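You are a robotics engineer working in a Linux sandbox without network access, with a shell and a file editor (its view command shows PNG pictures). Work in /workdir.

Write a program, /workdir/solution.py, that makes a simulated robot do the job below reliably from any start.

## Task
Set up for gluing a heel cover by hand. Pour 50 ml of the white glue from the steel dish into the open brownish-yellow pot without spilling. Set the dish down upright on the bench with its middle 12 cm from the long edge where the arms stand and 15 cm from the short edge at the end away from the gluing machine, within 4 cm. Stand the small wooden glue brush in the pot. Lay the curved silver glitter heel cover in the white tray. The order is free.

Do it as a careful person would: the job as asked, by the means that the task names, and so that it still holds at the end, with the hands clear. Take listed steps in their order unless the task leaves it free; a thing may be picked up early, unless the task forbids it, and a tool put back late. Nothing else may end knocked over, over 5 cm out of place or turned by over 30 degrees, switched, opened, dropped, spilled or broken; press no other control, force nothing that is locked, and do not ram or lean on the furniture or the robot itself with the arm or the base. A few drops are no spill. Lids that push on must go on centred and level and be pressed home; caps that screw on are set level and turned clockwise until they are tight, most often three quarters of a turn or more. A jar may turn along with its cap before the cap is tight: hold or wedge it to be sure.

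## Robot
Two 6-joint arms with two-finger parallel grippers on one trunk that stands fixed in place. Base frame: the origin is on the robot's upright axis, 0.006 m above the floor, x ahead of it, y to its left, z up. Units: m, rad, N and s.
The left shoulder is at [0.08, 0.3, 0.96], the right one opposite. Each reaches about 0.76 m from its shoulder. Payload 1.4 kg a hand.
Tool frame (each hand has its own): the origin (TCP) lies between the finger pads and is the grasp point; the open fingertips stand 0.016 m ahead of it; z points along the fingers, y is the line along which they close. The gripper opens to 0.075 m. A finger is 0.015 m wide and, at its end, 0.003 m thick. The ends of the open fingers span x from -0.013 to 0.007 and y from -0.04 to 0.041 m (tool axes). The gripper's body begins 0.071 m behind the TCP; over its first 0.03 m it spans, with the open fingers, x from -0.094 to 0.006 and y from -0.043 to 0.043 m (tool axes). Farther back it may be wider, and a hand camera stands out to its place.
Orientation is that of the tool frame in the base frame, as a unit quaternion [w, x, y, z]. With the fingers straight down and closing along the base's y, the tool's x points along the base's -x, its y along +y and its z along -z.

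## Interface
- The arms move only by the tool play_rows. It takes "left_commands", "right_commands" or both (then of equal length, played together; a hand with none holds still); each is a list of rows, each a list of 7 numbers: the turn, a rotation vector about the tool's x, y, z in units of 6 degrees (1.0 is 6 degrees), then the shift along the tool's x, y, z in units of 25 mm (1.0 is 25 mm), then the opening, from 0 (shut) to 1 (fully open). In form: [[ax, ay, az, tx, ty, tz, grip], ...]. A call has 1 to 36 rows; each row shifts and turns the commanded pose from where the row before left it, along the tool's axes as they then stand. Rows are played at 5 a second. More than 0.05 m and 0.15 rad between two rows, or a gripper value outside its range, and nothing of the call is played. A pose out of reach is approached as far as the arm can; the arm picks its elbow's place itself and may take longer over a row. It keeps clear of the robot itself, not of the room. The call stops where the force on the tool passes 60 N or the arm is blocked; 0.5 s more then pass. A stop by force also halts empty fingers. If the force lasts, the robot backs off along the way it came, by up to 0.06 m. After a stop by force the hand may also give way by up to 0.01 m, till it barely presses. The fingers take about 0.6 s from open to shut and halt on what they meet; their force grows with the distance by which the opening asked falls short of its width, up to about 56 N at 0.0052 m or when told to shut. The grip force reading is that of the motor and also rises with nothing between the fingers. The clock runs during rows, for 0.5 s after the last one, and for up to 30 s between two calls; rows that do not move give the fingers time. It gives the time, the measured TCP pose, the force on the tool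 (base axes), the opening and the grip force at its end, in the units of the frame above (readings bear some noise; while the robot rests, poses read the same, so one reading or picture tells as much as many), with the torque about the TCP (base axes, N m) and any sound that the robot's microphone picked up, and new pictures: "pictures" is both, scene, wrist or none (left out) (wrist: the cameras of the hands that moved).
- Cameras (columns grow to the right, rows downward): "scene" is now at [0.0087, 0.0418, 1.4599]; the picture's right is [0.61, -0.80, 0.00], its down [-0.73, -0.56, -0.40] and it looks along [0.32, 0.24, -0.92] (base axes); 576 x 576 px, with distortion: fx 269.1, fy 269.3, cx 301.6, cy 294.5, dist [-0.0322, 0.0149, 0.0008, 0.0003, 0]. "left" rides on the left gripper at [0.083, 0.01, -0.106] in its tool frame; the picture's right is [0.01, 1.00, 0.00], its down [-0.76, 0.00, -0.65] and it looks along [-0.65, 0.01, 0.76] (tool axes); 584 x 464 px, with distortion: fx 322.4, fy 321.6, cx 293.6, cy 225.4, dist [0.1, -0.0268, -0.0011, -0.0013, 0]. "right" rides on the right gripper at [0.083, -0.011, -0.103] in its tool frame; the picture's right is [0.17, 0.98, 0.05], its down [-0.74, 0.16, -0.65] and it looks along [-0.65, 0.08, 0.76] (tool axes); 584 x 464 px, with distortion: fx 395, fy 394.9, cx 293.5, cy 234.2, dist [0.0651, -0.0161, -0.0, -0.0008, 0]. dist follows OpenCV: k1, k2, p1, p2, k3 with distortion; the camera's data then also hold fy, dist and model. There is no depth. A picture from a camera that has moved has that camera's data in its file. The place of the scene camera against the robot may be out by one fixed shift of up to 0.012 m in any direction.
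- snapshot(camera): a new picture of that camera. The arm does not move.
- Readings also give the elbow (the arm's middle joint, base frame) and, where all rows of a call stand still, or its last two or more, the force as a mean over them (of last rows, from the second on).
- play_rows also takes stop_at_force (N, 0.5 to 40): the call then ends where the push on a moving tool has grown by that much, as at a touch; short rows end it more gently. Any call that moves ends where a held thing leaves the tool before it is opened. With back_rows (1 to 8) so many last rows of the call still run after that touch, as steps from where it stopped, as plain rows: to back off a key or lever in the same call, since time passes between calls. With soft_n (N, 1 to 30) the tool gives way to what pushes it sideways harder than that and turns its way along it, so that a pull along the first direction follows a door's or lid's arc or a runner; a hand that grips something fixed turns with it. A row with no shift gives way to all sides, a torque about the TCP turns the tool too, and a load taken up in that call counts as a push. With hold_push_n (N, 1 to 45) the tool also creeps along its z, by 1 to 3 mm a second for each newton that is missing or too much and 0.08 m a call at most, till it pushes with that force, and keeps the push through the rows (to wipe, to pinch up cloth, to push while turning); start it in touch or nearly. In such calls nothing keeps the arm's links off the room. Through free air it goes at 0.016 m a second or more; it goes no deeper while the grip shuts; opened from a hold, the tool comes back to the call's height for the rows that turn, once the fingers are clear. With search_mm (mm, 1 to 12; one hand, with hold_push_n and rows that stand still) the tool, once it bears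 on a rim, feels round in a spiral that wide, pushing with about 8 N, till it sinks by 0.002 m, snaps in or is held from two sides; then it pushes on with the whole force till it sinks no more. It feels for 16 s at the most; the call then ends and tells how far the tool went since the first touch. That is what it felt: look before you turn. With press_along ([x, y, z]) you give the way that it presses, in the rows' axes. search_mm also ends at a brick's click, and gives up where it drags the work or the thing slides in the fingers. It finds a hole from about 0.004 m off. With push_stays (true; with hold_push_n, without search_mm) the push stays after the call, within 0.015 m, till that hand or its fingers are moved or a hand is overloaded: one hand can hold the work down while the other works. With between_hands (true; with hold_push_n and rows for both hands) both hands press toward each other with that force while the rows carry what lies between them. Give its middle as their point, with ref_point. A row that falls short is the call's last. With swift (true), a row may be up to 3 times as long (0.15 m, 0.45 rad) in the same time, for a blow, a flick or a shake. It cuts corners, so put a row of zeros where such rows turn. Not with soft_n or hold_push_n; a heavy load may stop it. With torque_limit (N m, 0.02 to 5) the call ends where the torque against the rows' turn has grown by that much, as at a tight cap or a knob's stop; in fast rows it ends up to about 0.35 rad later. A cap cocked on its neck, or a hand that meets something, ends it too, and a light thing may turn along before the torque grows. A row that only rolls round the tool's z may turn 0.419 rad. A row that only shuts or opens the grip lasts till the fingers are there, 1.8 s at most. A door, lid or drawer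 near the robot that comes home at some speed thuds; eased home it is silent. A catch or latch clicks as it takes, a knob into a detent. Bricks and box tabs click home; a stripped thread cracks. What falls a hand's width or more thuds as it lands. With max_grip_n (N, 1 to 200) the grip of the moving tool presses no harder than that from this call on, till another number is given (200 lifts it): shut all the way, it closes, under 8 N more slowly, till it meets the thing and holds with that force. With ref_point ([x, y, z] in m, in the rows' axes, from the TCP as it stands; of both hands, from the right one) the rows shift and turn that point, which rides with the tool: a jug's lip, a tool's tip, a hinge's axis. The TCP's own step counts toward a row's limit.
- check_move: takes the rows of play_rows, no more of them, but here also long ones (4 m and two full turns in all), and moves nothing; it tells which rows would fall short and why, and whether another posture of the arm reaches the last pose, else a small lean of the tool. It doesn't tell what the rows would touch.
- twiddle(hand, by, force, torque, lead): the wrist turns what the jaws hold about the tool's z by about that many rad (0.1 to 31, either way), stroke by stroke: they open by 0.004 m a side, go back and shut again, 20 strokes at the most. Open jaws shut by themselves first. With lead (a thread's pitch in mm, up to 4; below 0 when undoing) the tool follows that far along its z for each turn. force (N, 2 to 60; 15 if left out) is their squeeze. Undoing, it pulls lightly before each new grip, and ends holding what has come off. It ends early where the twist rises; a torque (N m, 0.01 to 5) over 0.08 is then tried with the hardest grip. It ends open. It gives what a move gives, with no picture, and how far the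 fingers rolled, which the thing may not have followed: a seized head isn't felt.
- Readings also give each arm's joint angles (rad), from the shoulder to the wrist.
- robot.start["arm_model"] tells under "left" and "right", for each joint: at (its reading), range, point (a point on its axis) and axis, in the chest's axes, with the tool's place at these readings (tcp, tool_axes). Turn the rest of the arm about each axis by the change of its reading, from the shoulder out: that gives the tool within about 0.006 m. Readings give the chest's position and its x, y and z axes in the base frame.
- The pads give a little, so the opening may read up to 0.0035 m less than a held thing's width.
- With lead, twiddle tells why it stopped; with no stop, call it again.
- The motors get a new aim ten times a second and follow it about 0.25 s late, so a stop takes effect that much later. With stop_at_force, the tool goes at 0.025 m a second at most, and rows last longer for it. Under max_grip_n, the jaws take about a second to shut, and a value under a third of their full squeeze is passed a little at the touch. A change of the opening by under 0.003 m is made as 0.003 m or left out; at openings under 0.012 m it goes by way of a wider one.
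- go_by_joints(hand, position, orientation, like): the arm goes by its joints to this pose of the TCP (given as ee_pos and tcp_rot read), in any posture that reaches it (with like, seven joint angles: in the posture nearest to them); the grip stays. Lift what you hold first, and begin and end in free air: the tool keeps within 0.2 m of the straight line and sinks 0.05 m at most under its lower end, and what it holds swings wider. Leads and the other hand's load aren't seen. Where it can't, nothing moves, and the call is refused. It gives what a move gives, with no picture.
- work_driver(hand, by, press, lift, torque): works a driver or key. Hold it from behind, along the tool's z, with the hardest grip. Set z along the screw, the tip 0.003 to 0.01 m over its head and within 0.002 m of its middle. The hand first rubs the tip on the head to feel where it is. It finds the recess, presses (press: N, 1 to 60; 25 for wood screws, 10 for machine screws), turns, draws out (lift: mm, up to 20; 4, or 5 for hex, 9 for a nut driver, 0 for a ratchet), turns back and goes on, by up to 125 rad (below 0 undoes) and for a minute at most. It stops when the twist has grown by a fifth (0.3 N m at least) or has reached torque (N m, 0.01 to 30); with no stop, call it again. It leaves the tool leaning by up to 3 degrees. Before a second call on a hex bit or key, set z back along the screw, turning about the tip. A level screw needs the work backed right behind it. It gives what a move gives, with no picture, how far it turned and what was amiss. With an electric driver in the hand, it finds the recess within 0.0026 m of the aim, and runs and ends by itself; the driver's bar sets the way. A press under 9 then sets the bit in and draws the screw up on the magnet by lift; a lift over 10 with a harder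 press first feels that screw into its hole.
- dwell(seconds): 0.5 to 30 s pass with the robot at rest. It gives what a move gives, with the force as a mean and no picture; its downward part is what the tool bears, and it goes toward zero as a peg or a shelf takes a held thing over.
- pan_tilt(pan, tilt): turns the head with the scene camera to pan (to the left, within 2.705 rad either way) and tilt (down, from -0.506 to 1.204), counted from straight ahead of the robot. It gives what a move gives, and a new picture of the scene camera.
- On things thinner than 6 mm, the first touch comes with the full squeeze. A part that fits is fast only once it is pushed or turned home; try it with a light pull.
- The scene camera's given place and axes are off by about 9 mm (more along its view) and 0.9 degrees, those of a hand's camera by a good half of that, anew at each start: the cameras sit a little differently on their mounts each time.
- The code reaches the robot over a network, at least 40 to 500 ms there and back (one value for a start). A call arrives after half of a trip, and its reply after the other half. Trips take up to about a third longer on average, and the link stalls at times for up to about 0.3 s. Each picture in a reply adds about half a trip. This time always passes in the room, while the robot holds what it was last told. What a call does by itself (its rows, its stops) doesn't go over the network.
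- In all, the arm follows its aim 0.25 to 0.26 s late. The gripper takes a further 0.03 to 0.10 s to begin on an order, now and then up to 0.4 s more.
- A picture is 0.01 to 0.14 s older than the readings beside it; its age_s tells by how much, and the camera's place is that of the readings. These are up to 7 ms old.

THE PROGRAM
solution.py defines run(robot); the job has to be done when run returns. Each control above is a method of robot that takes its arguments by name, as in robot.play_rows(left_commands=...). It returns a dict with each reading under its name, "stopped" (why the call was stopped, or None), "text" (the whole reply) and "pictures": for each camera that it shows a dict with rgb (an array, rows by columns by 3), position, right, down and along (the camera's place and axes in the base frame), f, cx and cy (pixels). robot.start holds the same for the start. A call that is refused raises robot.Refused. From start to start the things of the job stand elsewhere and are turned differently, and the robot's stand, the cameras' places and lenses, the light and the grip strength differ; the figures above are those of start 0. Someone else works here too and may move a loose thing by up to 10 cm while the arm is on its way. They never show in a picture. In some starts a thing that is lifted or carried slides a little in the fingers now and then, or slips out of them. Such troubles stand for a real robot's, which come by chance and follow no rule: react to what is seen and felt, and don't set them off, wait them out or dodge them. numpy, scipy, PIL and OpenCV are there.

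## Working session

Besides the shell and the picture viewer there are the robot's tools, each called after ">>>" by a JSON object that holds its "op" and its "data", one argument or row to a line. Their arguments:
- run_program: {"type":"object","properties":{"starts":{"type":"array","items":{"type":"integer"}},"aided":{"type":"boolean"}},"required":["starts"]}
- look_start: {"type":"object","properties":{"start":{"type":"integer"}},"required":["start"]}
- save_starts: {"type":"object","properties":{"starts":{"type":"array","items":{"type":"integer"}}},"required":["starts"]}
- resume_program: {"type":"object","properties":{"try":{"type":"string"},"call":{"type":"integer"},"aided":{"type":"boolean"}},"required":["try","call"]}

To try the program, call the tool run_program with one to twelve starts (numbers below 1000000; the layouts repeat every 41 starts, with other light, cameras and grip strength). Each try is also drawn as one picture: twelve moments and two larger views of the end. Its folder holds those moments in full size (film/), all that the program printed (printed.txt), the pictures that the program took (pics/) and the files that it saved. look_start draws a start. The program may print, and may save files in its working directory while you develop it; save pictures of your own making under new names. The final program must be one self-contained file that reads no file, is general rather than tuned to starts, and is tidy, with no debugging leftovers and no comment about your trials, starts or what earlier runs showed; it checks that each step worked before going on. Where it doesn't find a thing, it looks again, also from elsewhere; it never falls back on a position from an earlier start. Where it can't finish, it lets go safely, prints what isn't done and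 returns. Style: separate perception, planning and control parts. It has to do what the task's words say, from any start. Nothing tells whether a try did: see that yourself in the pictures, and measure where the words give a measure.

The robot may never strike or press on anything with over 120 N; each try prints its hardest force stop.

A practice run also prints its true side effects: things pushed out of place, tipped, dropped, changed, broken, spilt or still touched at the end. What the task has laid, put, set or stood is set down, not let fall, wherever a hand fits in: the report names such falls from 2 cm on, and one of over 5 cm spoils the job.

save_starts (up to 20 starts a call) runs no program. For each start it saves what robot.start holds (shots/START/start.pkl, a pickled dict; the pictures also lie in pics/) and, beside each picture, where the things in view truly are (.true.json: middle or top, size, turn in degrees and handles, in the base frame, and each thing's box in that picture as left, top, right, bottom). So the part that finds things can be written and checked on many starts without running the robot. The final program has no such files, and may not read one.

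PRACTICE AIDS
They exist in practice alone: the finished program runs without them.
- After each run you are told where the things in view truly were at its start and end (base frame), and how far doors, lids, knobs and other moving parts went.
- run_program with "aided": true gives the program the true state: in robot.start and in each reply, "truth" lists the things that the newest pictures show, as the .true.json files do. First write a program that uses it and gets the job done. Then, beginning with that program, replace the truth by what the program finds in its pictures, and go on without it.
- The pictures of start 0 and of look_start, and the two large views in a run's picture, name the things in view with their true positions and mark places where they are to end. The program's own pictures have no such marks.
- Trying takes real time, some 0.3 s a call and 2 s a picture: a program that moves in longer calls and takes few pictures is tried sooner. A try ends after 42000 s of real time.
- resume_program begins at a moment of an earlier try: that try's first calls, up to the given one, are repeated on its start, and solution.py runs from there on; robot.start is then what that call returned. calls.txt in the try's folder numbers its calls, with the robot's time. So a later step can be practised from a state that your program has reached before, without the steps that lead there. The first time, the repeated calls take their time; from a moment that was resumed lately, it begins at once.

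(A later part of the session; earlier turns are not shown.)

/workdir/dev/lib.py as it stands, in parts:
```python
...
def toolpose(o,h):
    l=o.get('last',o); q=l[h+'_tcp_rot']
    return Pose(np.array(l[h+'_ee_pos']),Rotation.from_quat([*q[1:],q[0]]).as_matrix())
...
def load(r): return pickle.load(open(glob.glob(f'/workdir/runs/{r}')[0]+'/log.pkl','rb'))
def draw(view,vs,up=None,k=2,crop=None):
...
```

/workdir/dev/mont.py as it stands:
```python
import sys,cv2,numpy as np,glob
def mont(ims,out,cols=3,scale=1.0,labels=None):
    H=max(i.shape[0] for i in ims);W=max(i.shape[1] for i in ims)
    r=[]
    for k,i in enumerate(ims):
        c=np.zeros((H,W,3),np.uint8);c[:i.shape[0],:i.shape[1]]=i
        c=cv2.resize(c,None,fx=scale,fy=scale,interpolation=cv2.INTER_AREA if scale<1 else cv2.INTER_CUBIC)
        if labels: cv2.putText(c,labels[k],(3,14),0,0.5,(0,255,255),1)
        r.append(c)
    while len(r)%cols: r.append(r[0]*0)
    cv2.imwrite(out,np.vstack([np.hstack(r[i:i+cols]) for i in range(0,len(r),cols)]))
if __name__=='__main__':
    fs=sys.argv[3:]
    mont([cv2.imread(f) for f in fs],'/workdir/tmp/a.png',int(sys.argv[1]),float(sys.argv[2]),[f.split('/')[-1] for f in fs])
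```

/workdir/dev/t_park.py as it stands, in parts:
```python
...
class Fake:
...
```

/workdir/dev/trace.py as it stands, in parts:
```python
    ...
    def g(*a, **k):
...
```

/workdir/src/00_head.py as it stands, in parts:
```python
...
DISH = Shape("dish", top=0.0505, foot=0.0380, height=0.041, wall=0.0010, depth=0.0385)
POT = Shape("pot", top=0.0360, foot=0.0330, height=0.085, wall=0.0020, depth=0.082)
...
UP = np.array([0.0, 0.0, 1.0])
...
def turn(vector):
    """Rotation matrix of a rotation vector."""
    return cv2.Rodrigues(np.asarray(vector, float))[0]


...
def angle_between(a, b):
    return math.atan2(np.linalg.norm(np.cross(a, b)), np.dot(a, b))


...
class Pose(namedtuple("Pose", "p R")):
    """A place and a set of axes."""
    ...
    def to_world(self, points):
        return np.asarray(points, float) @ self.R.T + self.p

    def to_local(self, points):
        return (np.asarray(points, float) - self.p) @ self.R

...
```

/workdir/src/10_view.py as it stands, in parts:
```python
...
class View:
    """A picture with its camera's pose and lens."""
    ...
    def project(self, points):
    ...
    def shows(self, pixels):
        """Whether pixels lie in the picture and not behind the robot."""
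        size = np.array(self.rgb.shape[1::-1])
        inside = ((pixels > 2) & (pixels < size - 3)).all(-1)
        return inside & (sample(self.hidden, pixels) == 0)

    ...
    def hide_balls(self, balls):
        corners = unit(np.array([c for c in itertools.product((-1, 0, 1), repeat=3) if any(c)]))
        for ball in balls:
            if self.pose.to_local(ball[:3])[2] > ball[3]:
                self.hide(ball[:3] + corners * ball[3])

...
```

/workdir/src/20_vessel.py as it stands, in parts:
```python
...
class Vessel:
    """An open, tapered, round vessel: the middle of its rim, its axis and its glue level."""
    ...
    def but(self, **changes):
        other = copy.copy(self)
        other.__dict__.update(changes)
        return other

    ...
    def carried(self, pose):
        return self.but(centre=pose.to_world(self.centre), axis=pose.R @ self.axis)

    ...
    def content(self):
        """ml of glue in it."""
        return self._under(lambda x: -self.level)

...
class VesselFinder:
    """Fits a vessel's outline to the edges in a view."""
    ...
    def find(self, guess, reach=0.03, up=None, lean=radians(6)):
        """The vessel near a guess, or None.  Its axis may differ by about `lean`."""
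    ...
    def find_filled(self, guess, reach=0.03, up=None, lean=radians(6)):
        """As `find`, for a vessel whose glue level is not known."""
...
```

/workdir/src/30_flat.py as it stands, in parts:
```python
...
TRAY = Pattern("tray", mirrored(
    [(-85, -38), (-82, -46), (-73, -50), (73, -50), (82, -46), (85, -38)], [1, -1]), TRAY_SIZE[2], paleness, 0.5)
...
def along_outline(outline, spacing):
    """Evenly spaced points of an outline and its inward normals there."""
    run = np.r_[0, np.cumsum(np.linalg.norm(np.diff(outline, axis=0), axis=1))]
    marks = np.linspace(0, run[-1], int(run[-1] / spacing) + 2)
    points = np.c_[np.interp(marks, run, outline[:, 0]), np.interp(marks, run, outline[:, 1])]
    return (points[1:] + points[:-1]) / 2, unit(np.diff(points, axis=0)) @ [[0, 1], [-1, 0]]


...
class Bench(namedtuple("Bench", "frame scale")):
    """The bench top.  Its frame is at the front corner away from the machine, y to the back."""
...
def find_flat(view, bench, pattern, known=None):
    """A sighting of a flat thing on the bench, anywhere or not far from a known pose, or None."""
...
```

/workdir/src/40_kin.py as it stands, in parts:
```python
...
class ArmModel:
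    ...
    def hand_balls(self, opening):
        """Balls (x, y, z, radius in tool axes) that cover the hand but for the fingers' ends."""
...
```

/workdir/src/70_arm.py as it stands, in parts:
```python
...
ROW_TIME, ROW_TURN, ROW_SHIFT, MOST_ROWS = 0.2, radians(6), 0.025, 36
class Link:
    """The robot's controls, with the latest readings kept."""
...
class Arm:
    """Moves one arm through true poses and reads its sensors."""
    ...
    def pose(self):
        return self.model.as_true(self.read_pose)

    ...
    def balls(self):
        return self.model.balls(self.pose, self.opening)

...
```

View /workdir/tmp/a.png

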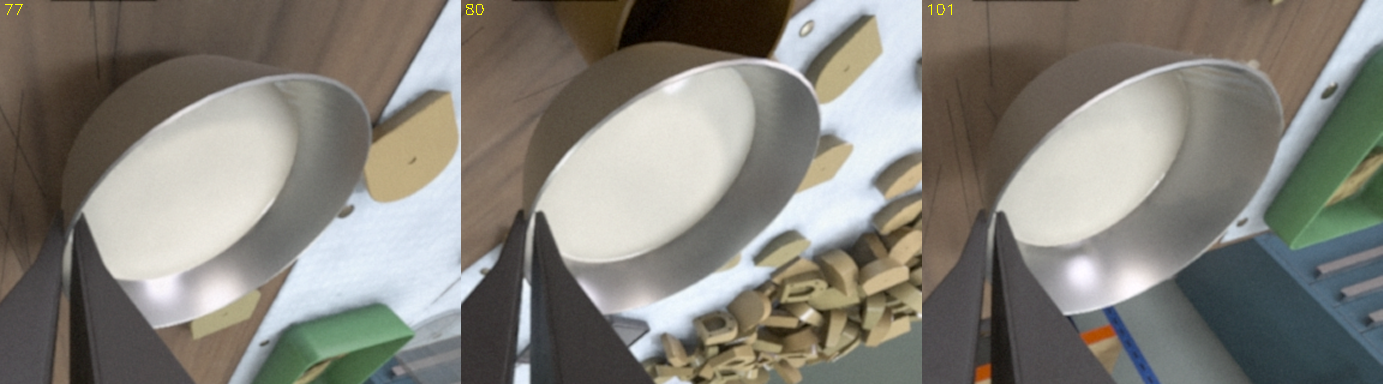

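```bash
cd /workdir/dev && cat >> lib.py <<'E'
def ves(d):
    v=Vessel(DISH if d['shape']=='dish' else POT,d['scale'],d['centre'],d['axis'],d['level']); return v
def logview(o):
    c,p=next(iter(o['pictures'].items())); v=View(p); v.pose=Pose(*o['pose']); v.hidden=np.unpackbits(o['hidden']).reshape(v.hidden.shape)*np.uint8(255); v.cam=c
    if c=='left': v.hide_balls(o['balls'])
    return v
def mm(v): return (np.asarray(v)*1000).round(1)
E
cat > t_y.py <<'E'
from lib import *
L=load('013_start0')
for i in (322,358,360): print(i,[l for l in L[i][1]['text'].split('\n') if 'reach' in l])
ims=[];lab=[]
for r,h,idx in (('013_start6',81,(81,87,90,93,96)),('013_start0',142,(142,147,150,153)),('013_start0',202,(202,207,210))):
    L=load(r); ih=ves(L[h][1]['in_hand']).but(level=None)
    for i in idx:
        o=L[i][1]; v=logview(o); d=ih.carried(Pose(*o['tools']['right']))
        for lean in (6,.3):
            f=VesselFinder(v).find(d,.02,UP,radians(lean))
            print(r,i,lean,f and (mm(f.p-d.p),round(f.support,2),np.degrees(angle_between(f.axis,UP)).round(1),np.degrees(angle_between(d.axis,UP)).round(1)))
        ims.append(draw(v,[f],UP,3,240)); lab.append(str(i))
mont(ims,'/workdir/tmp/a.png',6,1,lab)
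E
python t_y.py
```

```text
322 ['right hand out of reach, approached as far as the arm can: row 25 (row 25: the arm would meet the other arm; short by 0.012 m and 0.07 rad)']
358 ['right hand out of reach, approached as far as the arm can: row 20 (row 20: the arm would meet the other arm; short by 0.01 m and 0.052 rad)']
360 ['right hand out of reach, approached as far as the arm can: row 1 (row 1: the arm would meet the other arm; short by 0.011 m and 0.052 rad)']
013_start6 81 6 (array([ 0.1, -9.4,  2.4]), np.float64(0.92), np.float64(1.7), np.float64(1.0))
013_start6 81 0.3 (array([-0.1, -9.2,  2.8]), np.float64(0.92), np.float64(1.3), np.float64(1.0))
013_start6 87 6 (array([-0.6, -6.7,  5.5]), np.float64(0.96), np.float64(24.9), np.float64(24.3))
013_start6 87 0.3 (array([-0.7, -6.9,  5.6]), np.float64(0.95), np.float64(24.4), np.float64(24.3))
013_start6 90 6 (array([-0.8, -7.1,  6.2]), np.float64(0.89), np.float64(33.9), np.float64(32.4))
013_start6 90 0.3 (array([-1.1, -7.3,  6.4]), np.float64(0.87), np.float64(32.5), np.float64(32.4))
013_start6 93 6 (array([-0.9, -5.9,  7.3]), np.float64(0.94), np.float64(38.7), np.float64(38.3))
013_start6 93 0.3 (array([-1. , -6.8,  6.5]), np.float64(0.96), np.float64(38.4), np.float64(38.3))
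013_start6 96 6 (array([-1.6, -5.8,  8.2]), np.float64(0.96), np.float64(39.7), np.float64(40.6))
013_start6 96 0.3 (array([-1.5, -6.9,  6.8]), np.float64(0.92), np.float64(40.6), np.float64(40.6))
013_start0 142 6 (array([2.4, 1.8, 4.2]), np.float64(0.92), np.float64(2.6), np.float64(1.7))
013_start0 142 0.3 (array([2.6, 1.6, 3.8]), np.float64(0.94), np.float64(1.9), np.float64(1.7))
013_start0 147 6 (array([2.3, 3.4, 0.2]), np.float64(0.96), np.float64(27.0), np.float64(27.1))
013_start0 147 0.3 (array([ 2.6,  3. , -0.3]), np.float64(0.95), np.float64(27.1), np.float64(27.1))
013_start0 150 6 (array([ 3.3,  2. , -1.8]), np.float64(0.89), np.float64(31.7), np.float64(32.6))
013_start0 150 0.3 (array([ 3.4,  1.7, -2.4]), np.float64(0.88), np.float64(32.6), np.float64(32.6))
013_start0 153 6 (array([ 4.1,  2.8, -2.4]), np.float64(0.92), np.float64(38.6), np.float64(38.5))
013_start0 153 0.3 (array([ 3.7,  2.6, -2.3]), np.float64(0.89), np.float64(38.5), np.float64(38.5))
013_start0 202 6 (array([2.1, 3.8, 5. ]), np.float64(0.97), np.float64(3.1), np.float64(1.9))
013_start0 202 0.3 (array([3.3, 2.8, 3.4]), np.float64(0.91), np.float64(2.1), np.float64(1.9))
013_start0 207 6 (array([ 2.2,  4.5, -1.9]), np.float64(0.99), np.float64(34.0), np.float64(33.8))
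013_start0 207 0.3 (array([ 2.2,  4.2, -2. ]), np.float64(0.99), np.float64(33.8), np.float64(33.8))
013_start0 210 6 (array([ 4.8,  3.4, -1.3]), np.float64(0.98), np.float64(45.1), np.float64(47.5))
013_start0 210 0.3 (array([ 4.4,  3.3, -1.6]), np.float64(0.97), np.float64(47.5), np.float64(47.5))
```

View /workdir/tmp/a.png

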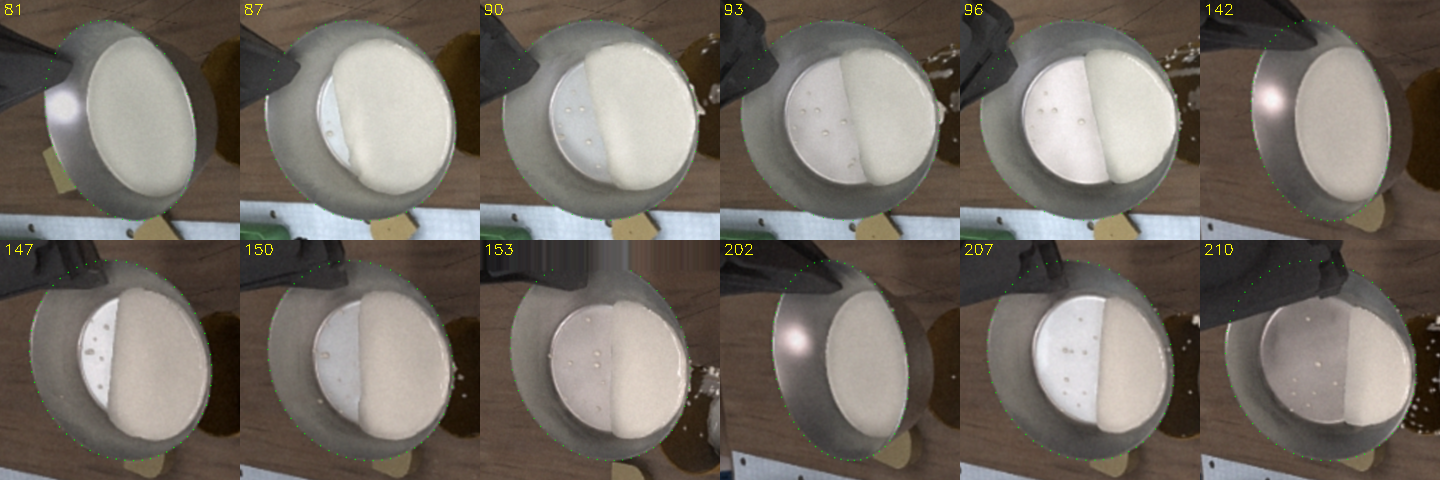

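```bash
cd /workdir/dev && cat > t_y.py <<'E'
from lib import *
from t_park import Fake
for r in ('013_start0','013_start6'):
    L=load(r); link=Link(Fake(L[0][1])); h=Arm(link,'right').model; l=Arm(link,'left').model
    for i in range(1,len(L)):
        o=L[i][1]
        if o['control']!='play_rows' or 'right_commands' not in o['args']: continue
        lb=l.balls(toolpose(o,'left'),.075); P=toolpose(L[i-1][1],'right'); g=[]
        for row in o['args']['right_commands']:
            row=np.array(row); P=P@Pose(row[3:6]*ROW_SHIFT,turn(row[:3]*ROW_TURN)); b=h.balls(P,row[6]*.075)
            D=np.linalg.norm(b[:,None,:3]-lb[:,:3],axis=2)-b[:,None,3]-lb[:,3]; g.append((round(D.min()*1000),*map(int,np.unravel_index(D.argmin(),D.shape))))
        m=[x for x in o['text'].split('\n') if 'reach' in x]
        if min(g)[0]<45 or m:
            b=h.balls(toolpose(o,'right'),.006); D=np.linalg.norm(b[:,None,:3]-lb[:,:3],axis=2)-b[:,None,3]-lb[:,3]
            print(r,i,L[i][0],len(g),min(g),int(np.argmin([x[0] for x in g]))+1,m and (m[0][58:66],round(D.min()*1000),np.unravel_index(D.argmin(),D.shape)))
print(h.hand_balls(.006), h.kinematics.wrist, h.kinematics.lengths)
E
python t_y.py; ls ../runs/013_start0/film
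```

```text
013_start0 258 StandBrush 7 (21, 20, 1) 7 (' row 6 (', 50, (np.int64(20), np.int64(1)))
013_start0 260 StandBrush 3 (26, 20, 1) 3 (' row 2 (', 50, (np.int64(20), np.int64(1)))
013_start0 287 StandBrush 28 (-33, 20, 1) 27 (' row 25 ', -21, (np.int64(21), np.int64(1)))
013_start0 289 StandBrush 23 (-13, 21, 1) 1 []
013_start0 322 StandBrush 28 (-35, 20, 1) 27 (' row 25 ', -19, (np.int64(21), np.int64(1)))
013_start0 324 StandBrush 23 (-11, 21, 1) 1 []
013_start0 356 StandBrush 28 (-33, 20, 1) 27 (' row 25 ', -20, (np.int64(21), np.int64(1)))
013_start0 358 StandBrush 23 (-12, 21, 1) 1 (' row 20 ', 48, (np.int64(20), np.int64(1)))
013_start0 360 StandBrush 4 (50, 20, 1) 1 (' row 1 (', 49, (np.int64(20), np.int64(1)))
[[-0.044   0.     -0.125   0.036 ]
 [ 0.0793 -0.0118 -0.1075  0.026 ]
 [ 0.035   0.     -0.105   0.018 ]
 [-0.014  -0.011  -0.026   0.014 ]
 [-0.032  -0.021  -0.055   0.023 ]
 [-0.078  -0.028  -0.087   0.021 ]
 [-0.044  -0.028  -0.087   0.021 ]
 [-0.01   -0.028  -0.087   0.021 ]
 [-0.014   0.011  -0.026   0.014 ]
 [-0.032   0.021  -0.055   0.023 ]
 [-0.078   0.028  -0.087   0.021 ]
 [-0.044   0.028  -0.087   0.021 ]
 [-0.01    0.028  -0.087   0.021 ]] [-0.0441  0.     -0.1664] [0.020000000000000004, np.float64(0.26403620963799646), np.float64(0.2523028933643053), np.float64(0.07393596805720715)]
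00_0s.png
01_24s.png
02_60s.png
03_86s.png
04_127s.png
05_162s.png
06_223s.png
07_284s.png
08_399s.png
09_498s.png
10_652s.png
11_698s.png
```

View /workdir/runs/013_start6/film.png

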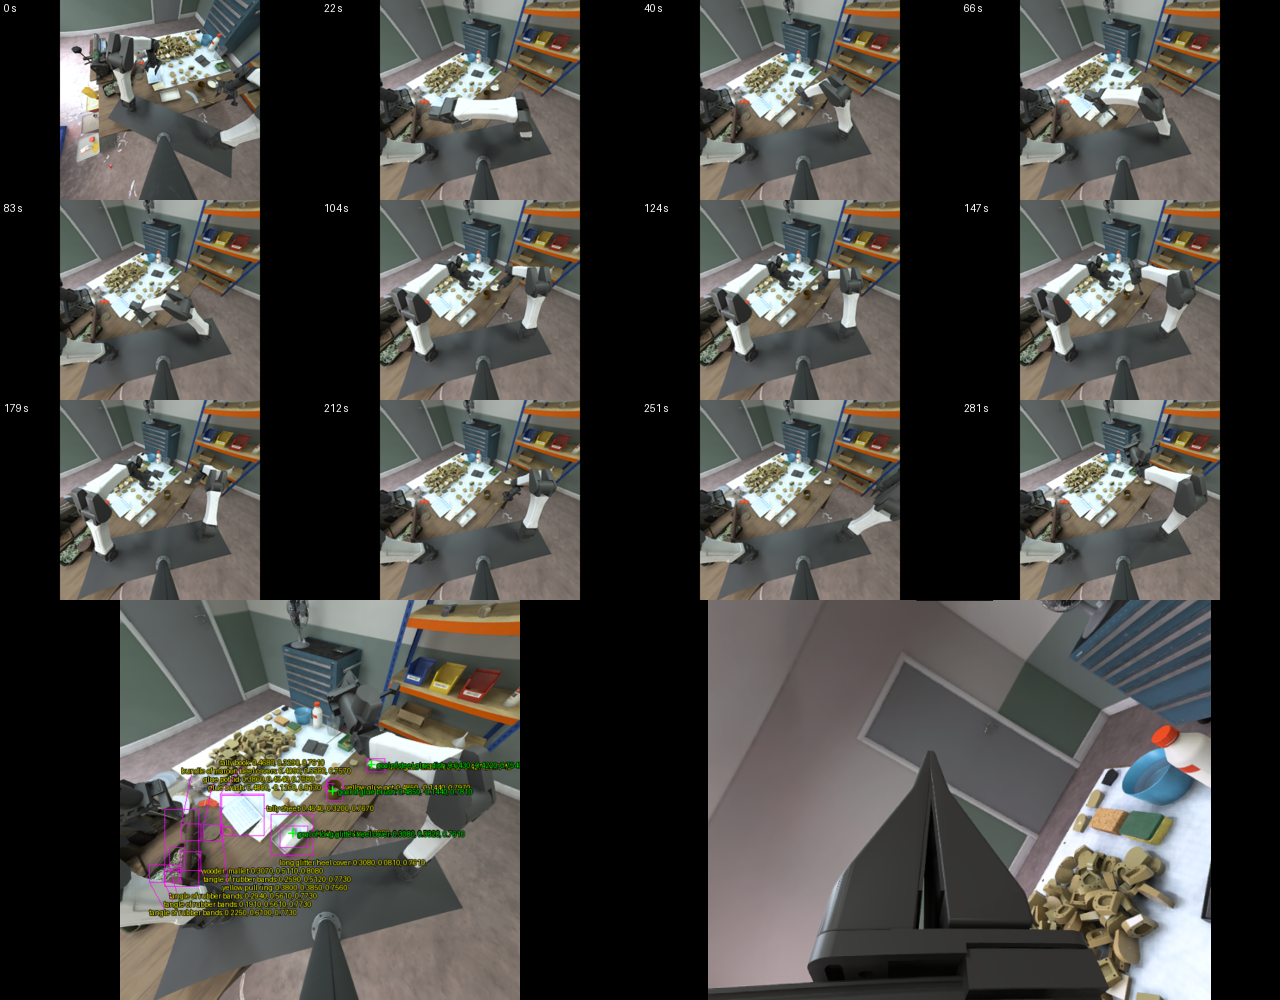

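```bash
cd /workdir/dev && cat > t_y.py <<'E'
from lib import *
ims=[];lab=[]
for r,idx in (('013_start6',(54,58,117,133,152)),('013_start0',(115,173,179,321,337))):
    L=load(r)
    for i in idx:
        o=L[i][1]; v=logview(o); pot=ves(o['places']['pot']); F=VesselFinder(v)
        a=F.find(pot); b=F.find_filled(pot.but(level=.067))
        print(r,i,v.cam,a and round(a.support,2),b and (round(b.support,2),mm(b.level),round(b.content(),1),round(b.shore,2),mm(b.p-a.p),np.degrees(angle_between(a.axis,b.axis)).round(1)))
        ims.append(draw(v,[b or a],None,4,300)); lab.append(str(i))
mont(ims,'/workdir/tmp/a.png',5,1,lab)
for i in (37,91,99):
    o=L[i][1]; v=logview(o); b=Bench(Pose(*o['bench'][0]),o['bench'][1]); tray=Pose(*o['places']['tray']); f=find_flat(v,b,TRAY._replace(least=0),tray)
    P=along_outline(np.array(TRAY.outline),.002)[0]
    print(i,f.score,mm(tray.to_local(f.pose.p)),v.shows(v.project(tray.to_world(np.c_[P,0*P[:,0]]))).mean())
E
python t_y.py 2>&1 | sed 's/np.float64//g'
```

```text
013_start6 54 right 0.84 ((0.73), (73.0), (27.6), (0.18), array([-0. ,  0.1,  0. ]), (0.6))
013_start6 58 left 0.77 ((0.69), (77.9), (12.4), (0.18), array([-0.5,  0.6,  0.7]), (0.8))
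013_start6 117 right 0.74 ((0.79), (60.7), (66.4), (0.4), array([-0.4,  0.1,  0.6]), (0.7))
013_start6 133 left 0.78 ((0.81), (64.5), (54.5), (0.32), array([-0. ,  0.1,  0. ]), (0.2))
013_start6 152 right 0.77 ((0.77), (60.6), (66.7), (0.39), array([ 0.1, -0. , -0.2]), (0.1))
013_start0 115 right 0.85 ((0.78), (74.6), (25.1), (0.28), array([-0.,  0.,  0.]), (0.3))
013_start0 173 right 0.83 ((0.82), (65.7), (55.5), (0.37), array([0., 0., 0.]), (0.2))
013_start0 179 left 0.88 ((0.87), (70.5), (39.0), (0.29), array([-0.1,  0.1,  0.2]), (0.3))
013_start0 321 left 0.69 ((0.72), (67.1), (50.6), (0.29), array([ 0.1,  0.1, -0. ]), (0.3))
013_start0 337 right 0.69 ((0.75), (58.3), (81.6), (0.42), array([-0., -0.,  0.]), (0.1))
37 0.45542249159809245 [ 1.4 -0.2  0. ] 0.5096525096525096
91 0.4574772957692569 [4.3 3.1 0. ] 0.47876447876447875
99 0.4344805358620756 [ 3.6 -0.1  0. ] 0.47104247104247104
```

View /workdir/tmp/a.png

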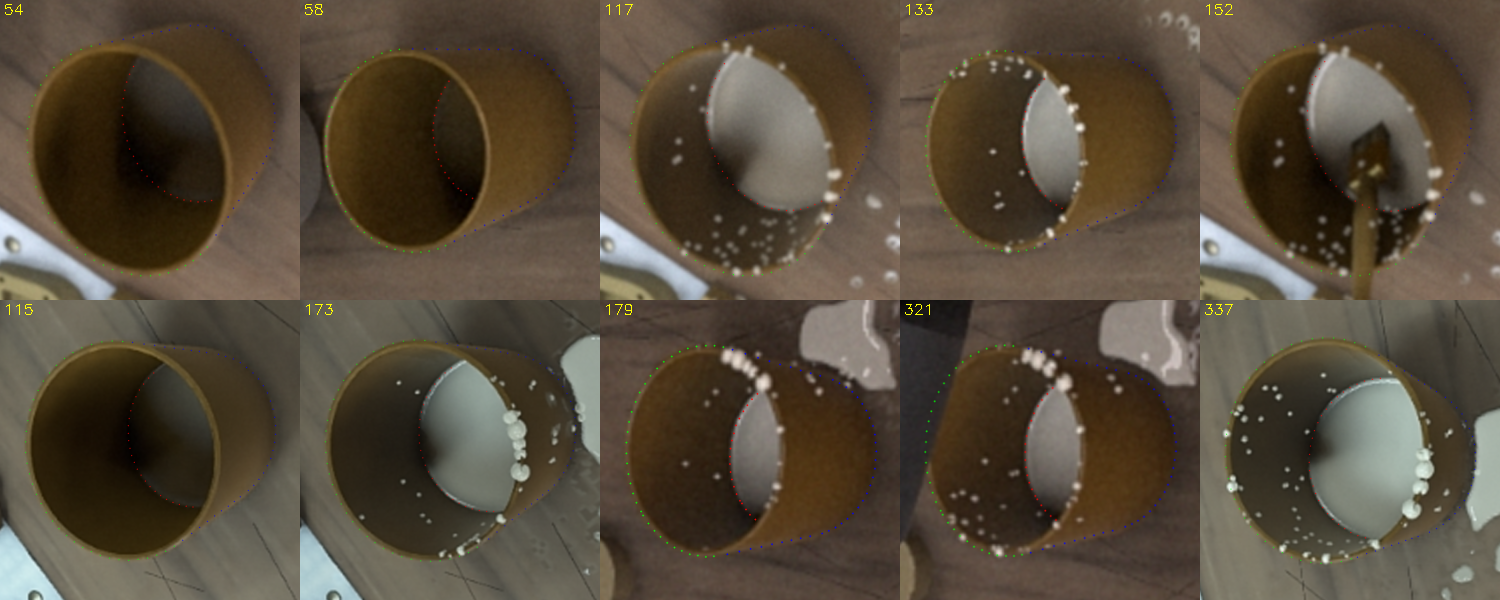

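```bash
cd /workdir/dev && cat > t_y.py <<'E'
from lib import *
ims=[];lab=[]
for r,idx in (('013_start6',((56,0),(80,81),(81,81),(101,81),(115,0))),('013_start0',((117,0),(141,142),(142,142),(158,142),(177,0),(201,202),(202,202),(213,202)))):
    L=load(r)
    for i,h in idx:
        o=L[i][1]; v=logview(o); F=VesselFinder(v)
        d=ves(L[h][1]['in_hand']).carried(Pose(*o['tools']['right'])) if h else ves(o['places']['dish'])
        if i in (101,158,213,115): d.level=.03
        b=F.find_filled(d,.02,UP if h else None)
        print(r,i,v.cam,bool(h),b and (round(b.support,2),mm(b.level),round(b.content(),1),round(b.shore,2),mm(b.p-d.p),np.degrees(angle_between(UP,b.axis)).round(1)))
        ims.append(draw(v,[b],UP if h else None,3,370)); lab.append(str(i))
mont(ims[:4]+ims[5:9],'/workdir/tmp/a.png',4,1,lab[:4]+lab[5:9])
E
python t_y.py 2>&1 | sed 's/np.float64//g'; grep 'note dish' ../runs/013_start0/printed.txt | tail -1;  grep 'note dish\|scale' ../runs/013_start6/printed.txt | head -4
```

```text
013_start6 56 right False ((0.91), (23.3), (77.0), (0.68), array([ 6. , -0.1,  0.5]), (1.3))
013_start6 80 right True ((0.9), (22.0), (84.6), (0.43), array([-0. , -0. ,  0.1]), (1.1))
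013_start6 81 left True ((0.95), (22.6), (81.2), (0.55), array([ 0.3, -9.6,  2.2]), (1.8))
013_start6 101 right True ((0.8), (32.2), (29.6), (0.36), array([-2.9, -0.2,  2.5]), (1.7))
013_start6 115 right False ((0.91), (31.9), (31.3), (0.86), array([-2.7, -0.2, -4.2]), (1.9))
013_start0 117 right False ((0.9), (25.2), (72.9), (0.72), array([  1.9, -10. ,  -7.1]), (3.5))
013_start0 141 right True ((0.88), (24.1), (79.5), (0.39), array([-0.5, -0.3, -0.2]), (1.2))
013_start0 142 left True ((0.95), (25.0), (74.1), (0.54), array([2.5, 1.7, 4.1]), (2.6))
013_start0 158 right True ((0.83), (29.4), (48.1), (0.3), array([-1.4,  0. ,  0.1]), (4.9))
013_start0 177 right False ((0.97), (30.5), (42.3), (0.89), array([ 1.7,  3.1, -2.7]), (0.7))
013_start0 201 right True ((0.82), (29.5), (47.7), (0.37), array([ 0.1,  0.1, -0.1]), (1.9))
013_start0 202 left True ((0.97), (30.6), (41.6), (0.52), array([2.2, 3.7, 4.9]), (3.3))
013_start0 213 right True ((0.92), (31.9), (34.5), (0.35), array([-2.5,  0.9,  1.9]), (1.2))
[227  438.7] note dish [ 0.692 -0.257  0.793] d 0.19 sup 0.93 lev 32.5 ml 31.0 shore 0.93 err [-5.8  9.7 11.3] [-2.1 -2.7]
[  3    6.3] note dish [ 0.571 -0.264  0.774] d 0.9 sup 0.97 lev 23.5 ml 77.1 shore 0.50 err [-5.4 -9.8  0.4] 
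[  5   14.3] note dish [ 0.572 -0.262  0.783] d 0.41 sup 0.99 lev 23.4 ml 77.3 shore 0.66 err [-4.4 -8.2  9.4] [-0.5  0.8]
[  7   17.5] note dish [ 0.572 -0.259  0.776] d 0.22 sup 0.97 lev 23.5 ml 76.9 shore 0.85 err [-4.1 -4.7  2.2] [-0.1  0.4]
[  7   17.5] scale 1.001 true 1.0 head [0.9 5.1 2.8] cam [[-8.0, 5.8, 6.0]] goal [ 0.634  -0.4265  0.7565]
```

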